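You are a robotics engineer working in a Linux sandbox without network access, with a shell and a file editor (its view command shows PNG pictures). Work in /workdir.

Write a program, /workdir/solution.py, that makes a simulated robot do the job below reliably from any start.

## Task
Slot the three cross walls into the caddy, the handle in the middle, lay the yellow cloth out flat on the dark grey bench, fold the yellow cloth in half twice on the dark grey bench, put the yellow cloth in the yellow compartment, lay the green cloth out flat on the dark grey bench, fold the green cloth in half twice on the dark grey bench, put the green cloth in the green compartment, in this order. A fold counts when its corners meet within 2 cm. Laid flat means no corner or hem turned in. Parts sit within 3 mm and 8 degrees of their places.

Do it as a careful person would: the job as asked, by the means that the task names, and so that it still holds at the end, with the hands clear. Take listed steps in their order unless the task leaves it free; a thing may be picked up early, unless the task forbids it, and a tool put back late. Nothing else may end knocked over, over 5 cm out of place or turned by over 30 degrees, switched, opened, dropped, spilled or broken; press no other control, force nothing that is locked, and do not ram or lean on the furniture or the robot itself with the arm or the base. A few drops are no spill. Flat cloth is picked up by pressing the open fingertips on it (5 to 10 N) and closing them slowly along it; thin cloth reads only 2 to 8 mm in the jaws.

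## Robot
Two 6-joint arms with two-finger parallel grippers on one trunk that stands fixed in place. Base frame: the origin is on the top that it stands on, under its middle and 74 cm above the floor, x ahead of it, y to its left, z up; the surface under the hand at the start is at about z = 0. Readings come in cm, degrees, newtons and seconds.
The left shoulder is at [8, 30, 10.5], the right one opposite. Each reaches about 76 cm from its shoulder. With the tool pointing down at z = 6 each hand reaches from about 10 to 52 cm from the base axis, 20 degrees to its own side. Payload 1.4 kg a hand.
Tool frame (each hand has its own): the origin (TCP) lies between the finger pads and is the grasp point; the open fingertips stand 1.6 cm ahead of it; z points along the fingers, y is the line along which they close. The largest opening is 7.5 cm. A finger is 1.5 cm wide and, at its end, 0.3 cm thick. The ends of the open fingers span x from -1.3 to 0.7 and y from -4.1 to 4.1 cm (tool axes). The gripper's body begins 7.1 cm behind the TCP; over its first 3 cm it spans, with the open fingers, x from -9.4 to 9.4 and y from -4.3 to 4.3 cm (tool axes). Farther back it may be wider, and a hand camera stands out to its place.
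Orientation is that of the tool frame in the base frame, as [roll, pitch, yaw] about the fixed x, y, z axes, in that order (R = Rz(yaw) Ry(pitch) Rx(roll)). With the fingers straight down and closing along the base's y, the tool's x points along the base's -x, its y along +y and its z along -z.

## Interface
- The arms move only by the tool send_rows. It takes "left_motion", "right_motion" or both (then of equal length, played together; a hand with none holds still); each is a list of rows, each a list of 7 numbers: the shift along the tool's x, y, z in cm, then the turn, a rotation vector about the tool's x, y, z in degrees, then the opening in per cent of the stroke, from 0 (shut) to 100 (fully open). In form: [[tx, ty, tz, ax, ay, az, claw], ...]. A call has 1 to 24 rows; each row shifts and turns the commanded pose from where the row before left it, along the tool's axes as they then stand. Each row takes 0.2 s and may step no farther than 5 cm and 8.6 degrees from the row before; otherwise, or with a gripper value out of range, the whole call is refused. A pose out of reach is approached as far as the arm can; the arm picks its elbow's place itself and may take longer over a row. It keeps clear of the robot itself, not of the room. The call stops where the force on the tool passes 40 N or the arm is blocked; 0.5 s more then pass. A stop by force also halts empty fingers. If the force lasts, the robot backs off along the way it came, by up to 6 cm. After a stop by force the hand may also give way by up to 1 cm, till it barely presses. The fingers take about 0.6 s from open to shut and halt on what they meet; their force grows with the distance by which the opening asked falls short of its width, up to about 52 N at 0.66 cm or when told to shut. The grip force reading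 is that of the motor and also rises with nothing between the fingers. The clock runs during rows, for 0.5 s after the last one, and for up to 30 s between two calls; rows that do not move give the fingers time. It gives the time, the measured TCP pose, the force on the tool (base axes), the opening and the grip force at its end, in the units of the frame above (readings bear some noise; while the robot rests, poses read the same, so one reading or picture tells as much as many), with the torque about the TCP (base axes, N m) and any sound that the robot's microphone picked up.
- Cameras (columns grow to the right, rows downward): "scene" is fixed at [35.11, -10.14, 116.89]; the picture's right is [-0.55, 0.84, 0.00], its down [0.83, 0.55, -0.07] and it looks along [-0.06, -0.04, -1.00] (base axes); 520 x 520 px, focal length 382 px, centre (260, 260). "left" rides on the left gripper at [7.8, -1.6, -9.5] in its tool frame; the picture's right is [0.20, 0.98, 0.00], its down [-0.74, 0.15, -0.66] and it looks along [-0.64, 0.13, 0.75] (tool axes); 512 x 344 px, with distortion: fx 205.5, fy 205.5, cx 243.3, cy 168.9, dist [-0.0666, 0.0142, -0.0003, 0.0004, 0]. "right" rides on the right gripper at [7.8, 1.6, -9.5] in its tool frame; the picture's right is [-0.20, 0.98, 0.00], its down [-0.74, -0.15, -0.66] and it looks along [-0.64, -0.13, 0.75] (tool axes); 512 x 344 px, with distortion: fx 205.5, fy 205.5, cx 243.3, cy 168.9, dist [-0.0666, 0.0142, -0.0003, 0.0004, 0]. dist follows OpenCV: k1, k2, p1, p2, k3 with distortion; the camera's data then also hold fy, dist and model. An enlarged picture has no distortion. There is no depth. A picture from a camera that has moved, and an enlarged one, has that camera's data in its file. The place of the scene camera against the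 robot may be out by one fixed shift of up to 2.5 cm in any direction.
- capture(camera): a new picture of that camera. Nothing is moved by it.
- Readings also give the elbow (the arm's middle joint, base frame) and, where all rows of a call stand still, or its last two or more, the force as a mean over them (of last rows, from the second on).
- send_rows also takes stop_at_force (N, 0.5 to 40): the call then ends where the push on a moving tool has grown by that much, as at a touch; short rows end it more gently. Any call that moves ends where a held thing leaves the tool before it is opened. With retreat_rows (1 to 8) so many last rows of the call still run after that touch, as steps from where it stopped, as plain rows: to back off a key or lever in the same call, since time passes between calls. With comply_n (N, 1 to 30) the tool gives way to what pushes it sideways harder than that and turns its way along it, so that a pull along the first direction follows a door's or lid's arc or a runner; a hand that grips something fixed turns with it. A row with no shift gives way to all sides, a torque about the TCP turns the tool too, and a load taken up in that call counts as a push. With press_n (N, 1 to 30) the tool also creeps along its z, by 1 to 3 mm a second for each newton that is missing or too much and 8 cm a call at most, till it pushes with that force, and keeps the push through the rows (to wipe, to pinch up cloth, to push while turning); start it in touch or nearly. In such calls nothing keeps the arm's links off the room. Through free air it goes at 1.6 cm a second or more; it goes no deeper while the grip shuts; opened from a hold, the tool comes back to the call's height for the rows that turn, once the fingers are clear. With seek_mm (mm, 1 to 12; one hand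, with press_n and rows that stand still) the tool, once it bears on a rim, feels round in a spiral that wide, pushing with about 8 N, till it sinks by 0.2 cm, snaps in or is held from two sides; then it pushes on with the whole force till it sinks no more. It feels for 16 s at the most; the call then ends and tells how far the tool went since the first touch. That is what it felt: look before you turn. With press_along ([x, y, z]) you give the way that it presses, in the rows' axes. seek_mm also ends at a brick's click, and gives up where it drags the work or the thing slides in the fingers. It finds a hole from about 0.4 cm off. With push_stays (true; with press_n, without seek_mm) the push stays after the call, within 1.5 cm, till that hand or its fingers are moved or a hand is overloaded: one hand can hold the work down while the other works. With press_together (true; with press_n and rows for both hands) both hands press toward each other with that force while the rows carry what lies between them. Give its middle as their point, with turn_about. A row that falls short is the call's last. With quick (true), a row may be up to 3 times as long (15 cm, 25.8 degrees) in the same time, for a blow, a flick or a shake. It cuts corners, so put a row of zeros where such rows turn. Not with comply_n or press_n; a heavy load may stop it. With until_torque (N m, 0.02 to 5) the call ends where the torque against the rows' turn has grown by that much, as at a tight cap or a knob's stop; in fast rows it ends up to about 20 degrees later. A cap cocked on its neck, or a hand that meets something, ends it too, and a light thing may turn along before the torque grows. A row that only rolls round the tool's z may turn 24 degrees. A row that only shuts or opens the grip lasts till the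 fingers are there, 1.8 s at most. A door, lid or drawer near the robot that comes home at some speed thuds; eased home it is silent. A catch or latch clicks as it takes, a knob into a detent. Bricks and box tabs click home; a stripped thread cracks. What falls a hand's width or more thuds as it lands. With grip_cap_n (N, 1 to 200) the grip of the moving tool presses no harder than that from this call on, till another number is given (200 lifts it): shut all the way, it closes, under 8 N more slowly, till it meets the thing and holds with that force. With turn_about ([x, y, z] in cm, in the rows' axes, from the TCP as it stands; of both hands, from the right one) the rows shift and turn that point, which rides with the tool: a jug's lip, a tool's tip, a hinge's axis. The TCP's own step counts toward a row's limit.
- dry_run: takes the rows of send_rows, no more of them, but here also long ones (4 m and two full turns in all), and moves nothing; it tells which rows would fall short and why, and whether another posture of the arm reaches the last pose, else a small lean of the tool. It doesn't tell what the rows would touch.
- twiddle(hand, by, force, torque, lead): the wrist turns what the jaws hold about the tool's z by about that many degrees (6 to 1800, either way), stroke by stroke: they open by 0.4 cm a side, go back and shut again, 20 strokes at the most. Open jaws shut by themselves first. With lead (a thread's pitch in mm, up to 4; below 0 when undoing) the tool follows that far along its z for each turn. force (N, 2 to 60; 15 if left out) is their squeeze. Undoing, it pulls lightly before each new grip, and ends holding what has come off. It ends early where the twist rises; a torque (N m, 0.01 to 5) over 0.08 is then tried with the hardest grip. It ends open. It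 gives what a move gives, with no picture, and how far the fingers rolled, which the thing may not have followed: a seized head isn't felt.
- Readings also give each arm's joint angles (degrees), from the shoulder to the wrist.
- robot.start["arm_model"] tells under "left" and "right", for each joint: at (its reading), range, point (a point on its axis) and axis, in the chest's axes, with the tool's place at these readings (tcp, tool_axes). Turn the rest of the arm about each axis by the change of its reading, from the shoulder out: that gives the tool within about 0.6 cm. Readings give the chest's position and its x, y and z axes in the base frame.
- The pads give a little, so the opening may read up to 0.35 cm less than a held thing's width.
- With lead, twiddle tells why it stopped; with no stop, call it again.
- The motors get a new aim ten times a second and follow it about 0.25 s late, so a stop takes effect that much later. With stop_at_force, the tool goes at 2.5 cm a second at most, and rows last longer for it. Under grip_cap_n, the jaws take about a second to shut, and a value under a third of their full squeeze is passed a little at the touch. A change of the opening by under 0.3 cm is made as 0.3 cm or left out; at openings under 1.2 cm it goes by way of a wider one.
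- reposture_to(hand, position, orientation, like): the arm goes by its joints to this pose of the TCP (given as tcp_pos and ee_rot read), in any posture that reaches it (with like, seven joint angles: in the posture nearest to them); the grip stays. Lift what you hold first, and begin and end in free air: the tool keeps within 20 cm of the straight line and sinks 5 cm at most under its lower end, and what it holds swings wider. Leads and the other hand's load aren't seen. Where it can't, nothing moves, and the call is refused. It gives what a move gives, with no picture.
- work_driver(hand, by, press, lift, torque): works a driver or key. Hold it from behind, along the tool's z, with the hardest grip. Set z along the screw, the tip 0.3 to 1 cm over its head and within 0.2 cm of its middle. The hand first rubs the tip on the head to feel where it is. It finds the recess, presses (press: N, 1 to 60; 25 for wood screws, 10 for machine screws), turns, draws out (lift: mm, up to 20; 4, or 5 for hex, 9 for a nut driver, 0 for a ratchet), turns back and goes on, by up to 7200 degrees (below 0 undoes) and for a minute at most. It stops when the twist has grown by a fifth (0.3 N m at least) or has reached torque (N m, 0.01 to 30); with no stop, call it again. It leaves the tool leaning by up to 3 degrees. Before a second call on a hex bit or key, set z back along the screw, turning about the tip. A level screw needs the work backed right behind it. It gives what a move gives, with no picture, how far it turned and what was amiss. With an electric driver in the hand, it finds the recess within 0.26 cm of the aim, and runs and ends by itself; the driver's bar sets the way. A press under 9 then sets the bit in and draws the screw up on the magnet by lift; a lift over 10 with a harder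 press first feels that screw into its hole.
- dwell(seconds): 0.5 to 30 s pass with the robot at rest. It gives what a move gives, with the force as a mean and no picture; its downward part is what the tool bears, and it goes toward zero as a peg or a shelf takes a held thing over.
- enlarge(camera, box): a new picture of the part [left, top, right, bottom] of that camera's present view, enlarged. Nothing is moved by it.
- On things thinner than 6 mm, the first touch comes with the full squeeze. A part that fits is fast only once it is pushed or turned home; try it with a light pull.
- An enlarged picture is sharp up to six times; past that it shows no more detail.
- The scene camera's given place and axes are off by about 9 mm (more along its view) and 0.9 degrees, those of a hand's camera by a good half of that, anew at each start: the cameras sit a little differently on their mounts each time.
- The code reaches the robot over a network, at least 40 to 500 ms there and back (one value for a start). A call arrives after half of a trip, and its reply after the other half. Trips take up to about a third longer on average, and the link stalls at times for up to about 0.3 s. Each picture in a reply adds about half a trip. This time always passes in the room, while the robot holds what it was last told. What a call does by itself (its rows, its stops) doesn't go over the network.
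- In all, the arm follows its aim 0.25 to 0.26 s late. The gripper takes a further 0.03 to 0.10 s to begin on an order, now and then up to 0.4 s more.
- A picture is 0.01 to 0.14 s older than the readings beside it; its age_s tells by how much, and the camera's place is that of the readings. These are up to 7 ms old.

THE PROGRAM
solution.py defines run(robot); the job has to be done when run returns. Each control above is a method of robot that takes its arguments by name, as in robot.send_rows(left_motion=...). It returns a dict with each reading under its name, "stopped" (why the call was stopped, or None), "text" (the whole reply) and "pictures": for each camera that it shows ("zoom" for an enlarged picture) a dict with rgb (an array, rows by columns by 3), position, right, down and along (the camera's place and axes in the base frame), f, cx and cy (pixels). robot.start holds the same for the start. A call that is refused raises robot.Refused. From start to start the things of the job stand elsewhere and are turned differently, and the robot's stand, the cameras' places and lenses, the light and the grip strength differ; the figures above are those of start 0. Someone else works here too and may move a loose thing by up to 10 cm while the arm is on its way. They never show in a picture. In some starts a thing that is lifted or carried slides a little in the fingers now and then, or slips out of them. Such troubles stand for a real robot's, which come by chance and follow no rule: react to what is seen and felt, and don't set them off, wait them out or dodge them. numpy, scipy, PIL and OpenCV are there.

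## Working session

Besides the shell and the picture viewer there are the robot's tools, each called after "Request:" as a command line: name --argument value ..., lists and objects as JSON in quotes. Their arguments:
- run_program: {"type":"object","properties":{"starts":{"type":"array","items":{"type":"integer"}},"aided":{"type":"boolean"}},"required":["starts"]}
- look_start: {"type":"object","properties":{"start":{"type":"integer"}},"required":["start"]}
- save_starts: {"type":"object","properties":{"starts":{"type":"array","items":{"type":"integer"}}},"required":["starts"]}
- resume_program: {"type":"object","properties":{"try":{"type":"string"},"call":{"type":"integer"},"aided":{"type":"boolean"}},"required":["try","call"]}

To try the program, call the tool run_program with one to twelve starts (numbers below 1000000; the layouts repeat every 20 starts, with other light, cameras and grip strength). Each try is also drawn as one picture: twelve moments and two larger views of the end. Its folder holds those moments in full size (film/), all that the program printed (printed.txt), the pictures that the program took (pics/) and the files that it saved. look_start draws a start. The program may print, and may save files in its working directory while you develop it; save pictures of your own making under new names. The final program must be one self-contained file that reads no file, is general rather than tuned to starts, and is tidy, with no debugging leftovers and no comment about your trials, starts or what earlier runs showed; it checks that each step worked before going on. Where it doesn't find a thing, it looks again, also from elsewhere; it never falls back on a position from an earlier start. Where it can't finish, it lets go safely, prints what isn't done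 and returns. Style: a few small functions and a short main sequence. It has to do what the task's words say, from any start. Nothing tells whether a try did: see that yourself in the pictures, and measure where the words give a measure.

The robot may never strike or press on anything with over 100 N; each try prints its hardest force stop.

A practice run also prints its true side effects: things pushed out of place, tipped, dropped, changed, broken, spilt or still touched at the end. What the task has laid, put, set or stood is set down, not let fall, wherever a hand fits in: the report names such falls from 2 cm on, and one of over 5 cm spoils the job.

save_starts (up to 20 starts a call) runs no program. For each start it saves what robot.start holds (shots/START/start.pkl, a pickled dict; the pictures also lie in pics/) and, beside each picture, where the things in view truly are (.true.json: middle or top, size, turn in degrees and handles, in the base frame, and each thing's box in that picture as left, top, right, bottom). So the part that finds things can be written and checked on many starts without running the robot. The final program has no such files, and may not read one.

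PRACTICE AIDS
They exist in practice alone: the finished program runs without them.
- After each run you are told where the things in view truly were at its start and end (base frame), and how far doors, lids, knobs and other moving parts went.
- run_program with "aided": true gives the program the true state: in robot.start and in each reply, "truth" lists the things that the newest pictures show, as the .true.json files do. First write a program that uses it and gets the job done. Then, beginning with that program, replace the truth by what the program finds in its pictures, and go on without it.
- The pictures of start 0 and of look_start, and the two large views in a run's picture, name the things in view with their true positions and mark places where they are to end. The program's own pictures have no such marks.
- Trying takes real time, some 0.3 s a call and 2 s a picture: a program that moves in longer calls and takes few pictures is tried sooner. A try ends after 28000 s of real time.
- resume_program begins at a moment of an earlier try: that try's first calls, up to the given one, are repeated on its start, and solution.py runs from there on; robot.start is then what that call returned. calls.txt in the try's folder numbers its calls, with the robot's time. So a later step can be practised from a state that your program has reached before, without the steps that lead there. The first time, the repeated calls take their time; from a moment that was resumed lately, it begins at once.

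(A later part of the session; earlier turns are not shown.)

```bash
cd /workdir; ls runs/003_start0 runs/003_start0/pics; cut -c1-300 runs/003_start0/printed.txt | grep -v -E "^left|chest|moment|grasp|elbow|width" | head -80; cat runs/003_start0/calls.txt | cut -c1-150
```

```text
runs/003_start0:
calls.txt
film
film.png
pics
printed.txt
solution.py

runs/003_start0/pics:
000_left.json
000_left.png
000_right.json
000_right.png
000_scene.json
000_scene.png
001_zoom.json
001_zoom.png
002_zoom.json
002_zoom.png
003_zoom.json
003_zoom.png
004_zoom.json
004_zoom.png
006_right.json
006_right.png
009_right.json
009_right.png
011_right.json
011_right.png
013_right.json
013_right.png
016_right.json
016_right.png
018_right.json
018_right.png
020_right.json
020_right.png
021_zoom.json
021_zoom.png
['Refused', 'start']
0.8504326343536377 ['stopped', 'text', '3.06 times; it has an f, cx and cy of its own', 'truth', 'pictures'] 3.06 times; it has an f, cx and cy of its own
{'position': array([ 35.11, -10.14, 116.89]), 'right': array([-0.5473,  0.8369,  0.    ]), 'down': array([ 0.8349,  0.546 , -0.0694]), 'along': array([-0.0581, -0.038 , -0.9976]), 'f': 1169.1, 'cx': 104.0, 'cy': 128.5, 'age_s': 0.051, 'rgb': (520, 520, 3)}
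0.7922065258026123 ['stopped', 'text', '5.91 times; it has an f, cx and cy of its own', 'truth', 'pictures'] 5.91 times; it has an f, cx and cy of its own
{'position': array([ 35.11, -10.14, 116.89]), 'right': array([-0.5473,  0.8369,  0.    ]), 'down': array([ 0.8349,  0.546 , -0.0694]), 'along': array([-0.0581, -0.038 , -0.9976]), 'f': 2258.4, 'cx': 265.9, 'cy': 277.7, 'age_s': 0.049, 'rgb': (520, 520, 3)}
0.6334972381591797 ['stopped', 'text', '5.91 times; it has an f, cx and cy of its own', 'truth', 'pictures'] 5.91 times; it has an f, cx and cy of its own
{'position': array([ 35.11, -10.14, 116.89]), 'right': array([-0.5473,  0.8369,  0.    ]), 'down': array([ 0.8349,  0.546 , -0.0694]), 'along': array([-0.0581, -0.038 , -0.9976]), 'f': 2258.4, 'cx': 165.5, 'cy': -313.2, 'age_s': 0.026, 'rgb': (520, 520, 3)}
0.59584641456604 ['stopped', 'text', '5.91 times; it has an f, cx and cy of its own', 'truth', 'pictures'] 5.91 times; it has an f, cx and cy of its own
{'position': array([ 35.11, -10.14, 116.89]), 'right': array([-0.5473,  0.8369,  0.    ]), 'down': array([ 0.8349,  0.546 , -0.0694]), 'along': array([-0.0581, -0.038 , -0.9976]), 'f': 2258.4, 'cx': -41.4, 'cy': 5.9, 'age_s': 0.027, 'rgb': (520, 520, 3)}
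1.9008986949920654 [ 28. -15.  16.] t: 2.9
right_tcp_pos: [28.61, -14.58, 15.77]
right_ee_rot: [179.1, 0.2, -163.7]
right_wrist_force: [2.7, 2.3, 1.3]
right_joint angles: [31.4, 9.5, 0.0, 86.8, 83.2, 89.2, 15.0]
right joints allow a turn about the tool's z of: [100.0, -140.0]
0.7926380634307861 ['stopped', 'text', 'taken', 'truth', 'pictures']
1.723144292831421 [ 28. -15.  16.] t: 5.4
right_tcp_pos: [28.35, -14.59, 15.66]
right_ee_rot: [179.3, 0.1, -122.5]
right_wrist_force: [3.1, 1.6, 2.3]
right_joint angles: [37.4, 9.3, 0.0, 87.4, 83.5, 89.4, -20.1]
right joints allow a turn about the tool's z of: [150.0, -100.0]
0.9776961803436279 ['stopped', 'text', 'taken', 'truth', 'pictures']
1.5132689476013184 [31.   5.5 12. ] t: 7.4
right_tcp_pos: [30.12, -0.65, 13.16]
right_ee_rot: [179.5, 1.4, -122.7]
right_wrist_force: [-2.7, -4.7, -3.2]
right_joint angles: [51.0, 34.9, 0.0, 57.1, 86.6, 89.4, -6.3]
right hand out of reach, approached as far as the arm can: row 6 (row 6: joint 4 at its end (1 is at the shoulder); short by 1.0 cm and 0.0 degrees)
right joints allow a turn about the tool's z of: [120.0, -110.0]
0.8412270545959473 ['stopped', 'text', 'taken', 'truth', 'pictures']
1.114375352859497 [31.   5.5 12. ] t: 9.5
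right_tcp_pos: [29.95, -0.63, 12.37]
right_ee_rot: [178.9, -0.7, -91.0]
right_wrist_force: [3.5, 5.3, 1.3]
right_joint angles: [54.3, 34.8, 0.0, 59.5, 86.9, 89.4, -34.7]
right joints allow a turn about the tool's z of: [160.0, -80.0]
0.7502336502075195 ['stopped', 'text', 'taken', 'truth', 'pictures']
1.909663200378418 [22.  0. 12.] t: 13.3
right_tcp_pos: [20.92, -6.23, 12.8]
right_ee_rot: [-179.6, -1.1, -175.9]
right_wrist_force: [1.7, 2.9, 1.1]
right_joint angles: [50.9, 8.9, 0.0, 94.5, 77.7, 89.4, 46.9]
right joints allow a turn about the tool's z of: [70.0, -180.0]
0.8700351715087891 ['stopped', 'text', 'taken', 'truth', 'pictures']
1.4891185760498047 [22.  0. 12.] t: 15.8
right_tcp_pos: [21.0, -6.06, 12.86]
right_ee_rot: [-179.3, -0.5, 138.7]
right_wrist_force: [1.3, 2.3, 1.8]
right_joint angles: [48.7, 2.1, 0.0, 101.7, 76.9, 89.5, 90.0]
right joints allow a turn about the tool's z of: [20.0, -220.0]
0.743635892868042 ['stopped', 'text', 'taken', 'truth', 'pictures']
0.9755673408508301 [22.  0. 12.] t: 17.6
right_tcp_pos: [21.25, -6.26, 12.87]
right_ee_rot: [-179.3, -0.2, 112.8]
right_wrist_force: [2.7, 2.2, 1.1]
right_joint angles: [48.9, -2.2, 0.0, 106.0, 76.7, 89.5, 116.2]
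right hand out of reach, approached as far as the arm can: row 5 (row 5: joint 6 at its end (1 is at the shoulder); short by 0.1 cm and 3.0 degrees)
right joints allow a turn about the tool's z of: [0.0, -250.0]
0.8497283458709717 ['stopped', 'text', 'taken', 'truth', 'pictures']
{'position': array([19.99,  1.57, 22.35]), 'right': array([ 0.9831,  0.1828, -0.0109]), 'down': array([ 0.1453, -0.7419,  0.6546]), 'along': array([ 0.1116, -0.6451, -0.7559]), 'f': 451.8, 'cx': 357.7, 'cy': 274.7, 'age_s': 0.051, 'rgb': (346, 512, 3)}
{'stopped': None, 'text': 'right hand would fall short: row 2 (row 2: joint 6 at its end (1 is at the shoulder); short by 49.8 cm and 0.0 degrees; no clear posture reaches the last pose from here)', 'right hand would fall short': 'row 2 (row 2: joint 6 at its end (1 is at the shoulder); short by 49.
[21.28, -6.28, 12.91] [-179.4, -0.2, 112.2]
[21.28, -6.28, 12.9] [-179.4, -0.2, 112.2]
[21.27, -6.29, 12.9] [-179.4, -0.2, 112.2]
1 0.1 s enlarge
2 0.4 s enlarge
3 0.6 s enlarge
4 0.8 s enlarge
5 2.9 s send_rows
6 3.0 s capture
7 5.4 s send_rows
8 5.5 s capture
9 7.4 s send_rows
10 7.6 s capture
11 9.5 s send_rows
12 9.6 s capture
13 13.3 s send_rows
14 13.5 s capture
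15 15.8 s send_rows
16 15.9 s capture
17 17.6 s send_rows
18 17.8 s capture
19 18.0 s enlarge
20 18.2 s dry_run
21 19.0 s send_rows
22 19.9 s send_rows
23 20.7 s send_rows
```

```bash
cd /workdir; cat > mont.py <<'EOF'
import sys
from PIL import Image, ImageDraw
def mont(files, out, cols=3, scale=1.0):
    ims=[Image.open(f).convert('RGB') for f in files]
    ims=[i.resize((int(i.width*scale),int(i.height*scale)),Image.LANCZOS) for i in ims]
    w=max(i.width for i in ims); h=max(i.height for i in ims)
    rows=(len(ims)+cols-1)//cols
    M=Image.new('RGB',(w*cols,h*rows))
    for k,(i,f) in enumerate(zip(ims,files)):
        ImageDraw.Draw(i).text((3,3),f.split('/')[-1],fill=(255,0,255))
        M.paste(i,(k%cols*w,k//cols*h))
    M.save(out)
if __name__=='__main__':
    mont(sys.argv[4:],sys.argv[1],int(sys.argv[2]),float(sys.argv[3]))
EOF
P=runs/003_start0/pics; python3 mont.py v/a.png 2 1.3 $P/00[1-4]_zoom.png; python3 mont.py v/b.png 3 1.2 $P/0{06,09,11,13,16,18,20}_right.png $P/021_zoom.png
```

```text
(no output)
```

View /workdir/v/a.png

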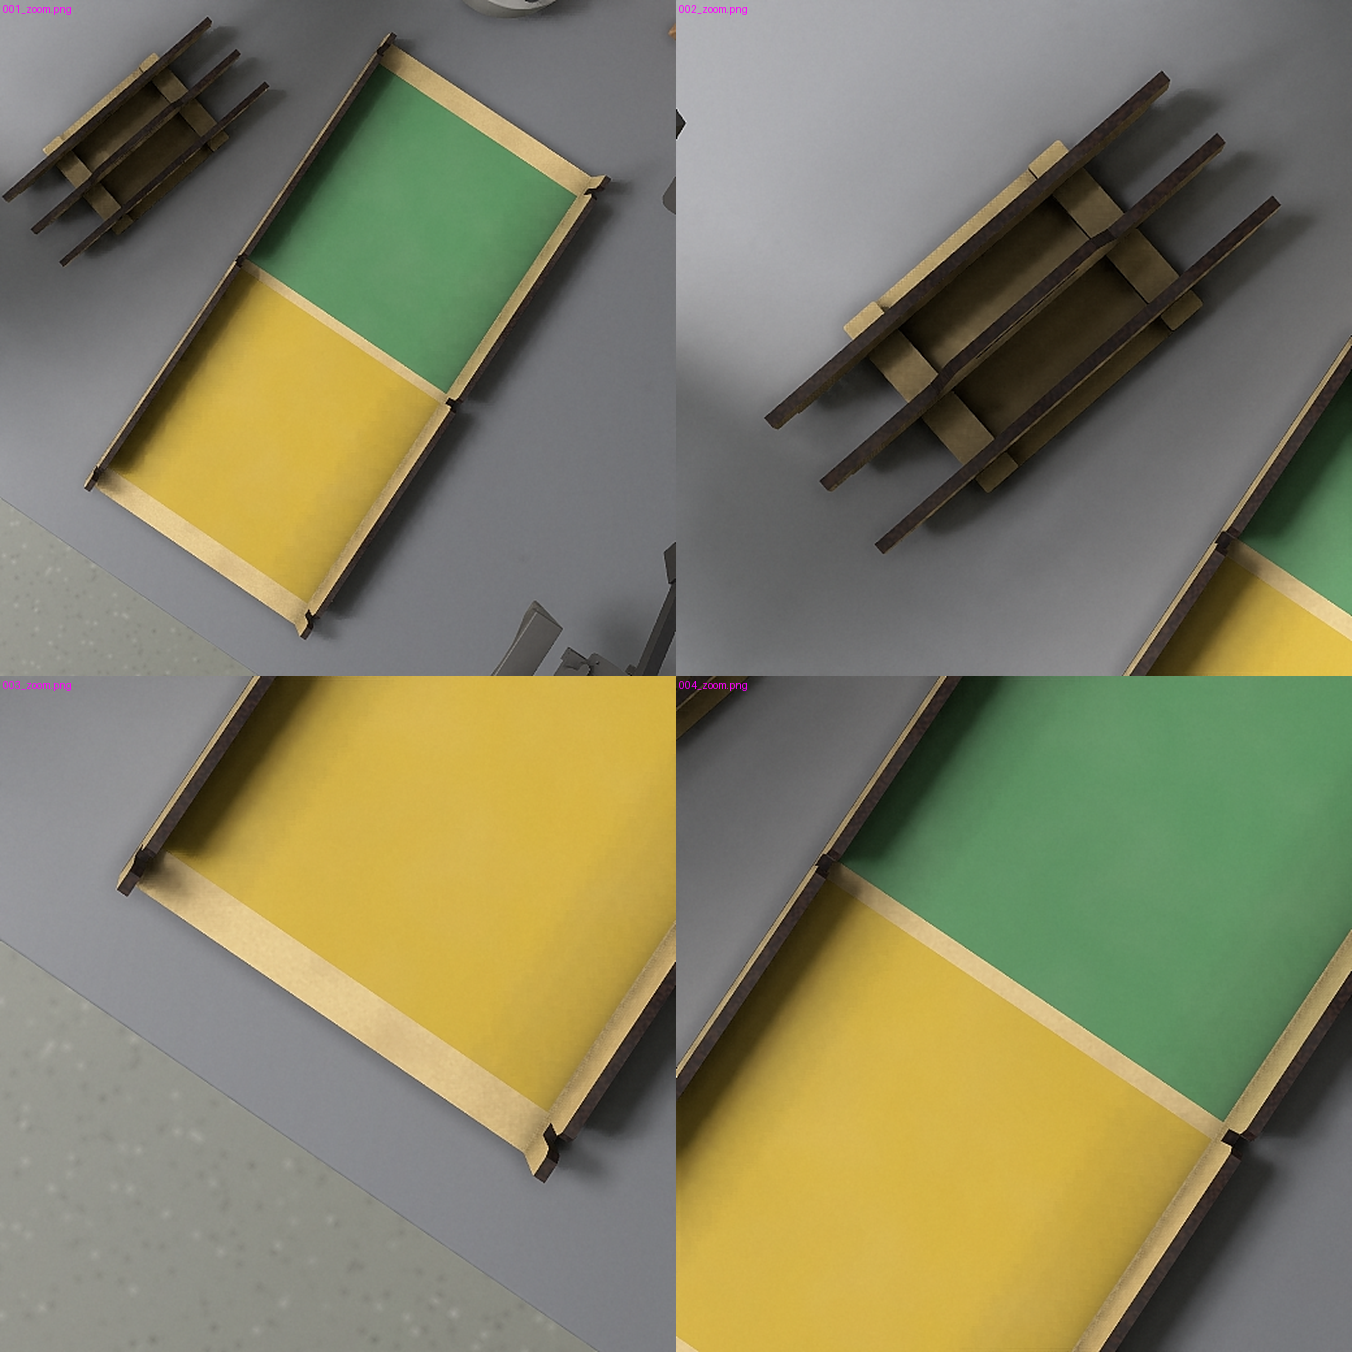

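View /workdir/v/b.png

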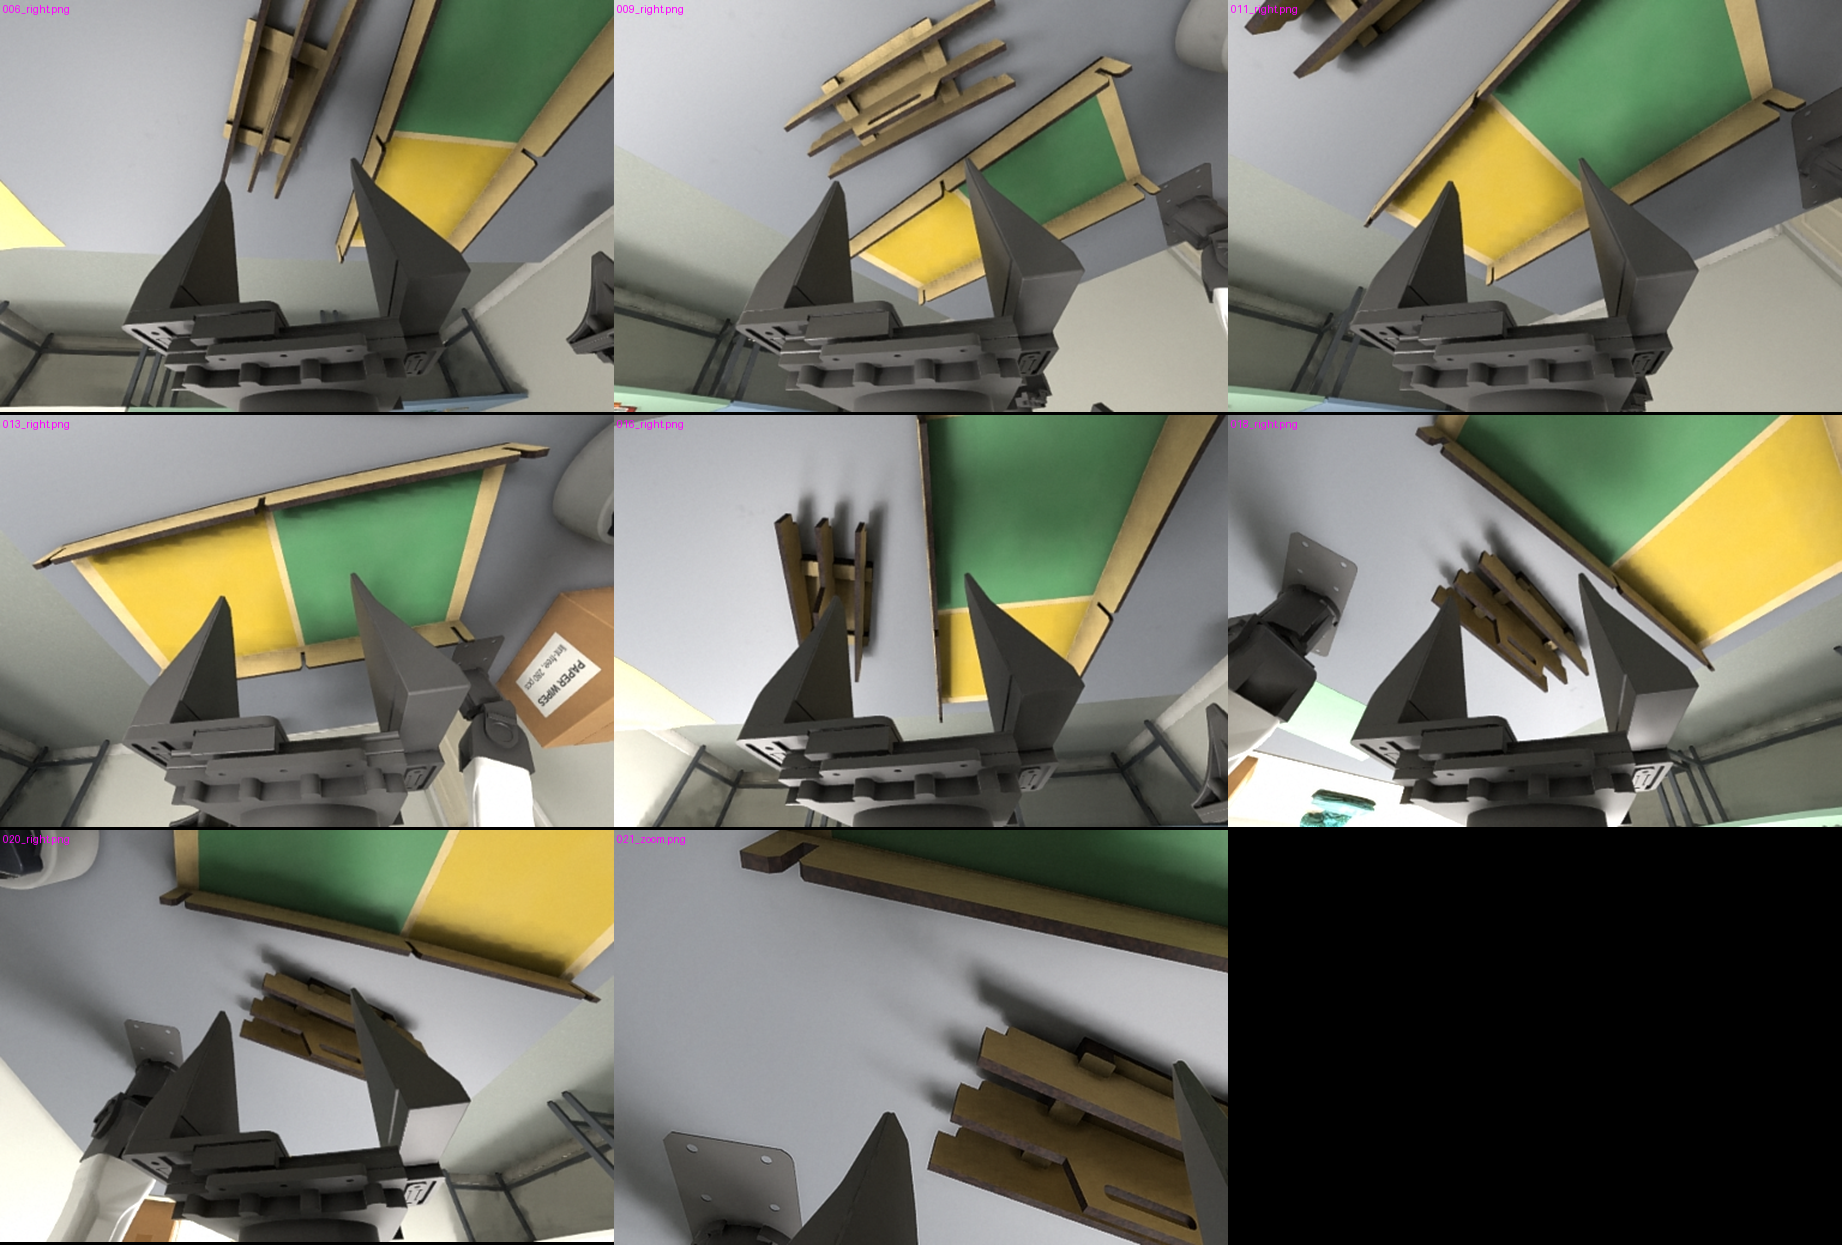

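```bash
cd /workdir; cat > kin.py <<'EOF'
import numpy as np, pickle
from scipy.spatial.transform import Rotation as Rot
def rot(axis, deg): return Rot.from_rotvec(np.array(axis,float)*deg/np.linalg.norm(axis), degrees=True).as_matrix()
def fk_poe(m, q):
    R=np.eye(3); t=np.zeros(3)
    for a,p,q0,qq in zip(m['axis'],m['point'],m['at'],q):
        if np.linalg.norm(a)<.5: continue
        r=rot(a,qq-q0); p=np.array(p)
        t=t+R@(p-r@p); R=R@r
    return R@np.array(m['tcp'])+t+[0,0,10.5], R@np.array(m['tool_axes']).T
def ik(p,R,side=-1):
    W=p-16.63*R[:,2]-4.4*R[:,0]
    d=W-[6,30*side,10.5]
    az=np.arctan2(d[1],d[0]); rad=np.array([np.cos(az),np.sin(az),0]); lat=np.array([-np.sin(az),np.cos(az),0])
    z=R[:,2]
    pitch=np.arctan2(z@rad,z[2])%(2*np.pi)   # from vertical up
    link=np.sin(pitch)*rad+[0,0,np.cos(pitch)]
    a=np.hypot(d[0],d[1])-2-7.4*np.sin(pitch); b=d[2]-7.4*np.cos(pitch)
    D=np.hypot(a,b); L1,L2=26.4,25.22
    c=(D*D-L1*L1-L2*L2)/(2*L1*L2)
    if abs(c)>1: return None
    e=np.arccos(c)
    j2=np.arctan2(a,b)-np.arctan2(L2*np.sin(e),L1+L2*np.cos(e))
    j3=e+np.radians(13.77); j4=pitch-j2-j3
    j5=np.arcsin(z@lat)
    x0=np.cross(lat,link)
    j6=np.arctan2(R[:,0]@np.cross(z,x0),R[:,0]@x0)
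    q=np.degrees([-side*az,j2,0,j3,j4,np.pi/2+side*j5,-side*j6])
    return q
LO=np.array([-148,-88,-1e9,2,-88,2,-118]);HI=np.array([173,118,1e9,175,88,178,118])
def margin(p,R,side=-1):
    q=ik(np.array(p,float),R,side)
    if q is None: return -99
    return min((q-LO).min(),(HI-q).min(),q[3]-13.77)
def down(yaw, lean=0):
    return rot([0,0,1],yaw)@rot([0,1,0],-lean)@np.diag([-1.,1,-1])
if __name__=='__main__':
    d=pickle.load(open('shots/0/start.pkl','rb'))
    rng=np.random.default_rng(0)
    for h,s in (('right',-1),('left',1)):
      m=d['arm_model'][h]
      for k in range(3):
        q=np.array(m['at'])+rng.uniform(-30,30,7)*[1,1,0,1,1,1,1]
        p,R=fk_poe(m,q); print(q.round(1), ik(p,R,s).round(1))
    np.set_printoptions(linewidth=200,suppress=True)
    for X in (49.8,44.8,31,12.2,7.2):
      for yaw in (90,-90):
        print('X',X,'yaw',yaw,'rows lean(+y); cols grasp y offset 0,-2..-8; z=3 and z=7')
        for lean in (0,10,20,30,40,50):
            R=down(yaw,lean if yaw==90 else -lean)
            print(lean,[int(margin([X,5.5+o,3],R)) for o in (0,-2,-4,-6,-8)],[int(margin([X,5.5+o,7],R)) for o in (0,-2,-4,-6,-8)], ' left', [int(margin([X,5.5,z],down(yaw,-lean if yaw==90 else lean),1)) for z in (3,7)])
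EOF
python3 kin.py
```

```text
[  8.8  11.5   0.   44.7 100.2 114.    7.4] [  8.8  11.5   0.   44.7 100.2 114.    7.4]
[ 14.4  28.    0.   92.7  51.6 110.7 -27. ] [ 14.4  28.    0.   92.7  51.5 110.7 -27. ]
[ 14.4   5.9   0.   76.2  69.4  84.6 -27.3] [ 14.4   5.9   0.   76.2  69.4  84.6 -27.3]
[-21.9  35.4   0.   82.5  72.6 118.9  29.7] [-21.9  35.4   0.   82.5  72.6 118.9  29.7]
[ 11.8  34.2   0.   69.   57.7 102.3   2.3] [ 11.7  34.2   0.   68.9  57.7 102.3   2.3]
[-10.8  24.3   0.  101.7  71.1  93.3  -9.9] [-10.8  24.3   0.  101.7  71.1  93.3  -9.9]
X 49.8 yaw 90 rows lean(+y); cols grasp y offset 0,-2..-8; z=3 and z=7
0 [-99, -99, -99, -99, -99] [-99, -99, -99, -99, -99]  left [3, 0]
10 [-99, -99, -99, -99, -99] [-99, -99, -99, -99, -99]  left [6, 6]
20 [-99, -99, -99, 9, 15] [-99, -99, -99, -99, -99]  left [8, 8]
30 [-99, 19, 24, 26, 28] [-99, -99, 9, 15, 18]  left [9, 9]
40 [34, 37, 38, 39, 39] [22, 28, 29, 30, 30]  left [10, 10]
50 [46, 45, 44, 43, 42] [43, 44, 44, 43, 42]  left [10, 10]
X 49.8 yaw -90 rows lean(+y); cols grasp y offset 0,-2..-8; z=3 and z=7
0 [-99, -99, -99, -1, 0] [-99, -99, -99, -99, -99]  left [-99, -99]
10 [-99, -3, -1, 0, 2] [-99, -99, -1, 0, 2]  left [5, -99]
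20 [-3, -1, 0, 2, 4] [-3, -1, 0, 2, 4]  left [19, 7]
30 [-3, -1, 0, 3, 5] [-3, -1, 0, 3, 5]  left [29, 20]
40 [-4, -2, 0, 3, 6] [-4, -2, 0, 3, 6]  left [38, 29]
50 [-7, -4, -1, 1, 5] [-7, -4, -1, 1, 5]  left [41, 39]
X 44.8 yaw 90 rows lean(+y); cols grasp y offset 0,-2..-8; z=3 and z=7
0 [-99, -99, -99, -99, 2] [-99, -99, -99, -99, -99]  left [0, 0]
10 [-99, -99, 8, 13, 17] [-99, -99, -99, 0, 6]  left [3, 3]
20 [16, 21, 24, 26, 28] [-99, 9, 14, 17, 19]  left [6, 6]
30 [34, 36, 37, 38, 38] [24, 27, 28, 29, 30]  left [7, 7]
40 [48, 49, 49, 49, 48] [40, 41, 41, 41, 40]  left [8, 8]
50 [48, 47, 45, 44, 43] [48, 47, 45, 44, 43]  left [8, 8]
X 44.8 yaw -90 rows lean(+y); cols grasp y offset 0,-2..-8; z=3 and z=7
0 [-10, -8, -6, -4, -2] [-99, -8, -6, -4, -2]  left [10, -1]
10 [-8, -6, -4, -2, 0] [-8, -6, -4, -2, 0]  left [20, 11]
20 [-7, -5, -2, 0, 2] [-7, -5, -2, 0, 2]  left [30, 21]
30 [-6, -4, -1, 0, 3] [-6, -4, -1, 0, 3]  left [38, 30]
40 [-7, -5, -2, 0, 3] [-7, -5, -2, 0, 3]  left [47, 39]
50 [-10, -7, -4, -1, 2] [-10, -7, -4, -1, 2]  left [42, 42]
X 31 yaw 90 rows lean(+y); cols grasp y offset 0,-2..-8; z=3 and z=7
0 [13, 17, 20, 23, 25] [3, 8, 11, 14, 16]  left [-10, -10]
10 [28, 30, 32, 34, 35] [19, 22, 24, 25, 26]  left [-7, -7]
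20 [41, 43, 44, 45, 45] [33, 34, 35, 36, 36]  left [-3, -3]
30 [54, 55, 55, 55, 55] [46, 46, 47, 47, 46]  left [-1, -1]
40 [62, 61, 59, 56, 53] [59, 59, 59, 58, 57]  left [0, 0]
50 [55, 53, 50, 47, 45] [55, 54, 52, 50, 49]  left [-1, -1]
X 31 yaw -90 rows lean(+y); cols grasp y offset 0,-2..-8; z=3 and z=7
0 [-23, -21, -19, -17, -14] [-23, -21, -19, -17, -14]  left [27, 19]
10 [-20, -18, -16, -14, -11] [-20, -18, -16, -14, -11]  left [37, 28]
20 [-19, -17, -14, -11, -8] [-19, -17, -14, -11, -8]  left [45, 37]
30 [-19, -16, -13, -10, -7] [-19, -16, -13, -10, -7]  left [54, 45]
40 [-20, -17, -14, -10, -7] [-20, -17, -14, -10, -7]  left [49, 54]
50 [-23, -20, -16, -12, -8] [-23, -20, -16, -12, -8]  left [42, 46]
X 12.2 yaw 90 rows lean(+y); cols grasp y offset 0,-2..-8; z=3 and z=7
0 [25, 27, 29, 31, 32] [16, 19, 21, 22, 23]  left [-44, -44]
10 [38, 40, 41, 42, 43] [30, 31, 32, 33, 33]  left [-42, -42]
20 [52, 53, 53, 50, 46] [43, 44, 44, 44, 44]  left [-40, -40]
30 [52, 48, 44, 40, 36] [56, 54, 50, 47, 43]  left [-38, -38]
40 [41, 37, 33, 30, 26] [48, 44, 40, 37, 34]  left [-37, -37]
50 [31, 27, 23, 20, 17] [37, 33, 30, 27, 24]  left [-37, -37]
X 12.2 yaw -90 rows lean(+y); cols grasp y offset 0,-2..-8; z=3 and z=7
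0 [-50, -49, -49, -48, -46] [-50, -49, -49, -48, -46]  left [33, 24]
10 [-49, -48, -47, -46, -45] [-49, -48, -47, -46, -45]  left [43, 33]
20 [-49, -48, -46, -45, -43] [-49, -48, -46, -45, -43]  left [40, 43]
30 [-49, -47, -46, -44, -42] [-49, -47, -46, -44, -42]  left [31, 38]
40 [-49, -48, -46, -44, -42] [-49, -48, -46, -44, -42]  left [22, 30]
50 [-50, -49, -47, -46, -43] [-50, -49, -47, -46, -43]  left [13, 21]
X 7.2 yaw 90 rows lean(+y); cols grasp y offset 0,-2..-8; z=3 and z=7
0 [25, 28, 30, 31, 32] [17, 19, 21, 22, 23]  left [-58, -58]
10 [39, 40, 42, 43, 43] [30, 32, 33, 33, 34]  left [-58, -58]
20 [53, 53, 53, 48, 44] [44, 44, 45, 45, 44]  left [-57, -57]
30 [51, 46, 42, 38, 34] [57, 53, 49, 45, 41]  left [-57, -57]
40 [40, 36, 32, 28, 24] [46, 42, 38, 35, 32]  left [-56, -56]
50 [29, 25, 21, 18, 15] [35, 31, 28, 25, 22]  left [-57, -57]
X 7.2 yaw -90 rows lean(+y); cols grasp y offset 0,-2..-8; z=3 and z=7
0 [-59, -59, -59, -59, -59] [-59, -59, -59, -59, -59]  left [34, 24]
10 [-59, -59, -59, -58, -58] [-59, -59, -59, -58, -58]  left [43, 34]
20 [-59, -59, -59, -58, -58] [-59, -59, -59, -58, -58]  left [38, 43]
30 [-59, -59, -58, -58, -58] [-59, -59, -58, -58, -58]  left [29, 37]
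40 [-59, -59, -58, -58, -58] [-59, -59, -58, -58, -58]  left [20, 28]
50 [-59, -59, -59, -58, -58] [-59, -59, -59, -58, -58]  left [10, 19]
```

```bash
cd /workdir; cat > lib0.py <<'EOF'
import numpy as np, time, pickle, cv2
from scipy.spatial.transform import Rotation as Rot
np.set_printoptions(precision=2, suppress=True, linewidth=200)
def A(*v): return np.array(v, float)
def rot(axis, deg): return Rot.from_rotvec(np.array(axis,float)*deg/np.linalg.norm(axis), degrees=True).as_matrix()
def down(yaw, lean=0): return rot([0,0,1],yaw)@rot([0,1,0],-lean)@np.diag([-1.,1,-1])
def px(c, p):
    d = np.array(p)-c['position']
    return np.array([c['cx']+c['f']*d@c['right']/(d@c['along']), c['cy']+c['f']*d@c['down']/(d@c['along'])])
class Arm:
    def __init__(s, robot, h):
        s.robot, s.h = robot, h; s.r = robot.start; s.g = min(100,s.r[h+'_gripper_width']/.075); s.sync()
    def meas(s):
        return np.array(s.r[s.h+'_tcp_pos'], float), Rot.from_euler('xyz', s.r[s.h+'_ee_rot'], degrees=True).as_matrix()
    def sync(s): s.p, s.R = s.meas()
    def log(s, what):
        p,R = s.meas(); r=s.r; h=s.h
        extra=[l for l in r['text'].split('\n') if not l.startswith(('t:','left_','right_','chest','right joints','left joints'))]
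        print(f"{what} t={r['t']} real={time.time()-T0:.0f} p={p} dp={p-s.p} dR={Rot.from_matrix(R@s.R.T).as_rotvec(degrees=True)} F={r[h+'_wrist_force']} w={r[h+'_gripper_width']} gf={r[h+'_grasp_force']} stop={r['stopped']} {extra}", flush=True)
    def jump(s, p, R):
        s.r = s.robot.reposture_to(hand=s.h, position=[float(v) for v in p], orientation=[float(v) for v in Rot.from_matrix(R).as_euler('xyz', degrees=True)])
        s.p, s.R = np.array(p,float), R; s.log('jump')
    def path(s, pts, step=3, turn=6, **kw):
        out=[]
        for p1,R1,g in pts:
            p1=s.p if p1 is None else np.array(p1,float); R1=s.R if R1 is None else R1; g=s.g if g is None else g
            rv = Rot.from_matrix(s.R.T @ R1).as_rotvec(degrees=True)
            n = int(max(1, np.ceil(np.linalg.norm(p1-s.p)/step), np.ceil(np.linalg.norm(rv)/turn)))
            R=s.R
            for i in range(n):
                out.append([float(v) for v in (*(R.T @ (p1-s.p)/n), *(rv/n), s.g+(g-s.g)*(i+1)/n)])
                R = R @ Rot.from_rotvec(rv/n, degrees=True).as_matrix()
            s.p,s.R,s.g=p1,R1,g
        for i in range(0,len(out),24):
            s.r=s.robot.send_rows(**{s.h+'_motion':out[i:i+24]}, **kw)
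            if s.r['stopped']: break
        s.log('move')
    def move(s,p=None,R=None,g=None,**kw): s.path([(p,R,g)],**kw)
    def grip(s,g,n=1,**kw): s.path([(None,None,s.g+(g-s.g)*(i+1)/n) for i in range(n)],**kw)
T0=time.time()
def zoom(robot,p,size):
    c=CAM['scene']; u=px(c,p); w=size/2*c['f']/np.linalg.norm(c['position']-p)
    x=int(np.clip(u[0]-w,0,520-2*w)); y=int(np.clip(u[1]-w,0,520-2*w))
    return robot.enlarge(camera='scene', box=[x,y,int(x+2*w),int(y+2*w)])
def thing(r,name): return [t for t in r['truth'] if t['name']==name]
CAM={}
EOF
cat > e1.py <<'EOF'
def run(robot):
    CAM['scene']=robot.start['pictures']['scene']
    a=Arm(robot,'right')
    C=np.array(thing(robot.start,'yellow cloth')[0]['own_corners'])
    def see():
        z=zoom(robot,A(34,-56,0),50); t=thing(z,'yellow cloth')[0]; print({k:v for k,v in t.items() if k!='name'})
    # far edge is C0-C1 ; near edge C3-C2 ; fold C1-C2 edge onto C0-C3
    m0=(C[1]+C[2])/2; m1=(C[0]+C[3])/2; u=(m1-m0)/np.linalg.norm(m1-m0)
    yaw=np.degrees(np.arctan2(u[1],u[0]))
    g=m0+1.2*u
    R=down(yaw,20)
    a.jump(g+A(0,0,8),R)
    a.move(g+A(0,0,3),g=45)
    robot.capture(camera='right')
    a.move(g+A(0,0,0),stop_at_force=4,step=.5)
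    a.sync()
    dn=[float(v) for v in R.T@A(0,0,-1)]
    a.path([(None,None,None)]*4,press_n=7,press_along=dn)
    robot.capture(camera='right')
    a.grip(0,n=10,press_n=7,press_along=dn)
    robot.capture(camera='right')
    a.sync()
    a.move(a.p+A(0,0,4)+u*1.5,step=1)
    robot.capture(camera='right'); see()
    a.move(g+u*8+A(0,0,9),step=1.5,R=down(yaw,10))
    robot.capture(camera='right'); see()
    a.move(g+u*13+A(0,0,10),step=1.5,R=down(yaw,0))
    robot.capture(camera='right'); see()
    a.move(g+u*19+A(0,0,8),step=1.5,R=down(yaw,0))
    robot.capture(camera='right'); see()
    a.move(g+u*24+A(0,0,3),step=1.5,R=down(yaw,0))
    robot.capture(camera='right'); see()
    a.grip(50,n=3)
    robot.capture(camera='right')
    a.move(a.p+A(0,0,8))
    robot.capture(camera='right')
    a.jump(A(25,-15,20),down(30))
    see()
EOF
cat lib0.py e1.py > solution.py
```

```text
(no output)
```

Request:
run_program --starts '[2]' --aided true

```text
start 2: the program crashed; ended at 22 s after 28 calls; force stops 0; side effects: yellow cloth is still touched; picture: runs/004_start2/film.png
truly, at the start (base frame, cm): end wall middle [29.9, -26.4, 2.3], turned 157.0 degrees; handle wall middle [31.1, -23.4, 3.6], turned 157.0 degrees; end wall middle [32.3, -20.5, 2.3], turned 157.0 degrees; yellow cloth middle [36.7, -59.3, 0.1], its own corners [[49.9, -75.1, 0.1], [52.5, -47.1, 0.1], [24.3, -44.0, 0.1], [21.7, -72.0, 0.3]], 100% lying open; dark grey bench top [13.5, -29.0, 0.0], turned 90.0 degrees; yellow compartment top [35.4, 5.5, 0.5], turned 90.0 degrees; green cloth middle [6.9, -61.0, 0.0], its own corners [[19.7, -77.2, 0.1], [23.0, -49.2, 0.1], [-5.1, -45.4, 0.1], [-8.4, -73.4, 0.1]], 100% lying open; green compartment top [16.6, 5.5, 0.5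], turned 90.0 degrees; wall rest middle [31.1, -23.4, 0.8], turned 67.0 degrees; cloth caddy middle [26.0, 5.5, 2.0], turned 90.0 degrees
truly, at the end (base frame, cm): end wall middle [29.9, -26.4, 2.3], turned 157.0 degrees; handle wall middle [31.1, -23.4, 3.6], turned 157.0 degrees; end wall middle [32.3, -20.5, 2.3], turned 157.0 degrees; yellow cloth middle [36.1, -65.4, 0.4], its own corners [[49.6, -76.8, 0.1], [40.1, -57.0, 0.1], [30.7, -55.6, 0.1], [21.7, -71.8, 0.3]], 57% lying open; dark grey bench top [13.5, -29.0, 0.0], turned 90.0 degrees; yellow compartment top [35.4, 5.5, 0.5], turned 90.0 degrees; green cloth middle [6.9, -61.0, 0.0], its own corners [[19.7, -77.2, 0.1], [23.0, -49.2, 0.1], [-5.1, -45.4, 0.1], [-8.4, -73.4, 0.1]], 100% lying open; green compartment top [16.6, 5.5, 0.5], turned 90.0 degrees; cloth caddy middle [26.0, 5.5, 2.0], turned 90.0 degrees; wall rest middle [31.1, -23.4, 0.8], turned 67.0 degrees
0, 0.3], [25.1, -53.6, 1.6], [22.0, -70.2, 0.3], [50.1, -74.2, 0.1]], 'top_z': 7.7, 'own_corners': [[50.1, -74.2, 0.1], [41.3, -53.7, 0.1], [34.7, -51.1, 0.1], [22.0, -70.2, 0.3]], 'lies_open': 0.64}
move t=17.1 real=37 p=[ 36.4  -61.68   7.5 ] dp=[-0.13  3.98 -0.67] dR=[-0.3   1.94 -1.2 ] F=[-3.8, 6.1, -1.2] w=0.17 gf=59.0 stop=None ['right hand out of reach, approached as far as the arm can: row 3 (row 3: joint 4 at its end (1 is at the shoulder); short by 1.3 cm and 0.0 degrees)']
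{'centre': [36.4, -62.7, 1.2], 'corners': [[50.0, -60.3, 0.9], [24.4, -55.2, 1.4], [21.9, -70.2, 0.3], [50.1, -74.2, 0.1]], 'top_z': 6.7, 'own_corners': [[50.1, -74.2, 0.1], [41.1, -54.8, 0.1], [34.3, -52.3, 0.1], [21.9, -70.2, 0.3]], 'lies_open': 0.6}
move t=18.9 real=46 p=[ 36.09 -66.57   3.34] dp=[0.02 4.07 0.15] dR=[-1.03  0.71 -1.2 ] F=[-3.7, 5.3, 0.8] w=0.17 gf=59.1 stop=None []
{'centre': [36.1, -65.4, 0.3], 'corners': [[50.1, -62.7, 1.1], [23.7, -58.0, 0.1], [21.7, -71.8, 0.3], [49.6, -76.6, 0.1]], 'top_z': 2.6, 'own_corners': [[49.6, -76.6, 0.1], [39.7, -57.3, 0.1], [30.7, -55.6, 0.1], [21.7, -71.8, 0.3]], 'lies_open': 0.56}
move t=20.8 real=52 p=[ 36.08 -66.4    3.08] dp=[ 0.01  4.24 -0.11] dR=[-0.51  0.96 -1.  ] F=[-2.1, 2.6, 0.8] w=3.8 gf=0.0 stop=None []
move t=21.7 real=54 p=[ 36.09 -66.41   3.08] dp=[ 0.02  4.23 -8.11] dR=[-0.51  0.96 -1.  ] F=[-3.2, 3.1, -0.2] w=3.8 gf=0.1 stop=None ['right hand out of reach, approached as far as the arm can: row 1 (row 1: joint 4 at its end (1 is at the shoulder); short by 1.4 cm and 2.0 degrees)']
Traceback (most recent call last):
  File "solution.py", line 83, in run
    a.jump(A(25,-15,20),down(30))
    ~~~~~~^^^^^^^^^^^^^^^^^^^^^^^
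  File "solution.py", line 21, in jump
    s.r = s.robot.reposture_to(hand=s.h, position=[float(v) for v in p], orientation=[float(v) for v in Rot.from_matrix(R).as_euler('xyz', degrees=True)])
          ~~~~~~~~~~~~~~~~~~~~^^^^^^^^^^^^^^^^^^^^^^^^^^^^^^^^^^^^^^^^^^^^^^^^^^^^^^^^^^^^^^^^^^^^^^^^^^^^^^^^^^^^^^^^^^^^^^^^^^^^^^^^^^^^^^^^^^^^^^^^^^^^
Refused: it found no way there; nothing moved
```

```bash
cd /workdir; R=runs/004_start2; grep -v "^{" $R/printed.txt | cut -c1-260 | head -14; python3 mont.py v/a.png 5 0.8 $(ls $R/pics/*_right.png | tail -n +2) $R/pics/*zoom.png
```

```text
jump t=1.2 real=1 p=[ 37.62 -46.27   7.55] dp=[-0.67  0.47 -0.55] dR=[2.44 3.21 4.57] F=[3.8, -2.2, 0.2] w=7.5 gf=0.1 stop=None []
move t=2.2 real=2 p=[ 37.83 -46.49   3.7 ] dp=[-0.46  0.25  0.6 ] dR=[0.94 0.49 0.7 ] F=[0.3, -1.5, 1.4] w=3.35 gf=0.1 stop=None []
move t=4.3 real=5 p=[ 38.55 -46.86   2.  ] dp=[ 0.26 -0.12  1.9 ] dR=[-0.04 -1.51  0.55] F=[-1.3, 0.2, 1.4] w=3.35 gf=0.0 stop=stopped in row 6 (right hand): the force on the tool changed by as much as was asked; the commanded pose now lies on the row's line, 
move t=5.7 real=8 p=[ 38.56 -46.85   1.95] dp=[ 0.01  0.01 -0.05] dR=[ 0.01  0.09 -0.03] F=[-0.4, 1.2, 4.1] w=3.35 gf=0.1 stop=None []
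move t=10.4 real=17 p=[ 38.96 -47.17   1.9 ] dp=[ 0.41 -0.31 -0.1 ] dR=[-0.99 -0.85 -0.05] F=[-1.8, 0.0, 8.6] w=0.17 gf=59.0 stop=None []
move t=12.1 real=21 p=[ 38.44 -48.07   3.66] dp=[-0.38  0.59 -2.25] dR=[ 0.79  1.8  -0.9 ] F=[-2.4, 1.9, -0.8] w=0.17 gf=59.2 stop=None []
move t=14.0 real=27 p=[ 37.37 -54.65   7.37] dp=[-0.18  0.06 -1.76] dR=[-1.18  1.21 -1.7 ] F=[-3.2, 3.7, -0.1] w=0.17 gf=58.9 stop=None []
move t=15.6 real=33 p=[ 36.8  -59.82   8.24] dp=[-0.29 -0.13 -1.91] dR=[-1.53  1.67 -1.62] F=[-4.8, 4.9, -1.9] w=0.17 gf=59.1 stop=None []
move t=17.1 real=37 p=[ 36.4  -61.68   7.5 ] dp=[-0.13  3.98 -0.67] dR=[-0.3   1.94 -1.2 ] F=[-3.8, 6.1, -1.2] w=0.17 gf=59.0 stop=None ['right hand out of reach, approached as far as the arm can: row 3 (row 3: joint 4 at its end (1 is at the shoulder); short 
move t=18.9 real=46 p=[ 36.09 -66.57   3.34] dp=[0.02 4.07 0.15] dR=[-1.03  0.71 -1.2 ] F=[-3.7, 5.3, 0.8] w=0.17 gf=59.1 stop=None []
move t=20.8 real=52 p=[ 36.08 -66.4    3.08] dp=[ 0.01  4.24 -0.11] dR=[-0.51  0.96 -1.  ] F=[-2.1, 2.6, 0.8] w=3.8 gf=0.0 stop=None []
move t=21.7 real=54 p=[ 36.09 -66.41   3.08] dp=[ 0.02  4.23 -8.11] dR=[-0.51  0.96 -1.  ] F=[-3.2, 3.1, -0.2] w=3.8 gf=0.1 stop=None ['right hand out of reach, approached as far as the arm can: row 1 (row 1: joint 4 at its end (1 is at the shoulder); short by
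Traceback (most recent call last):
```

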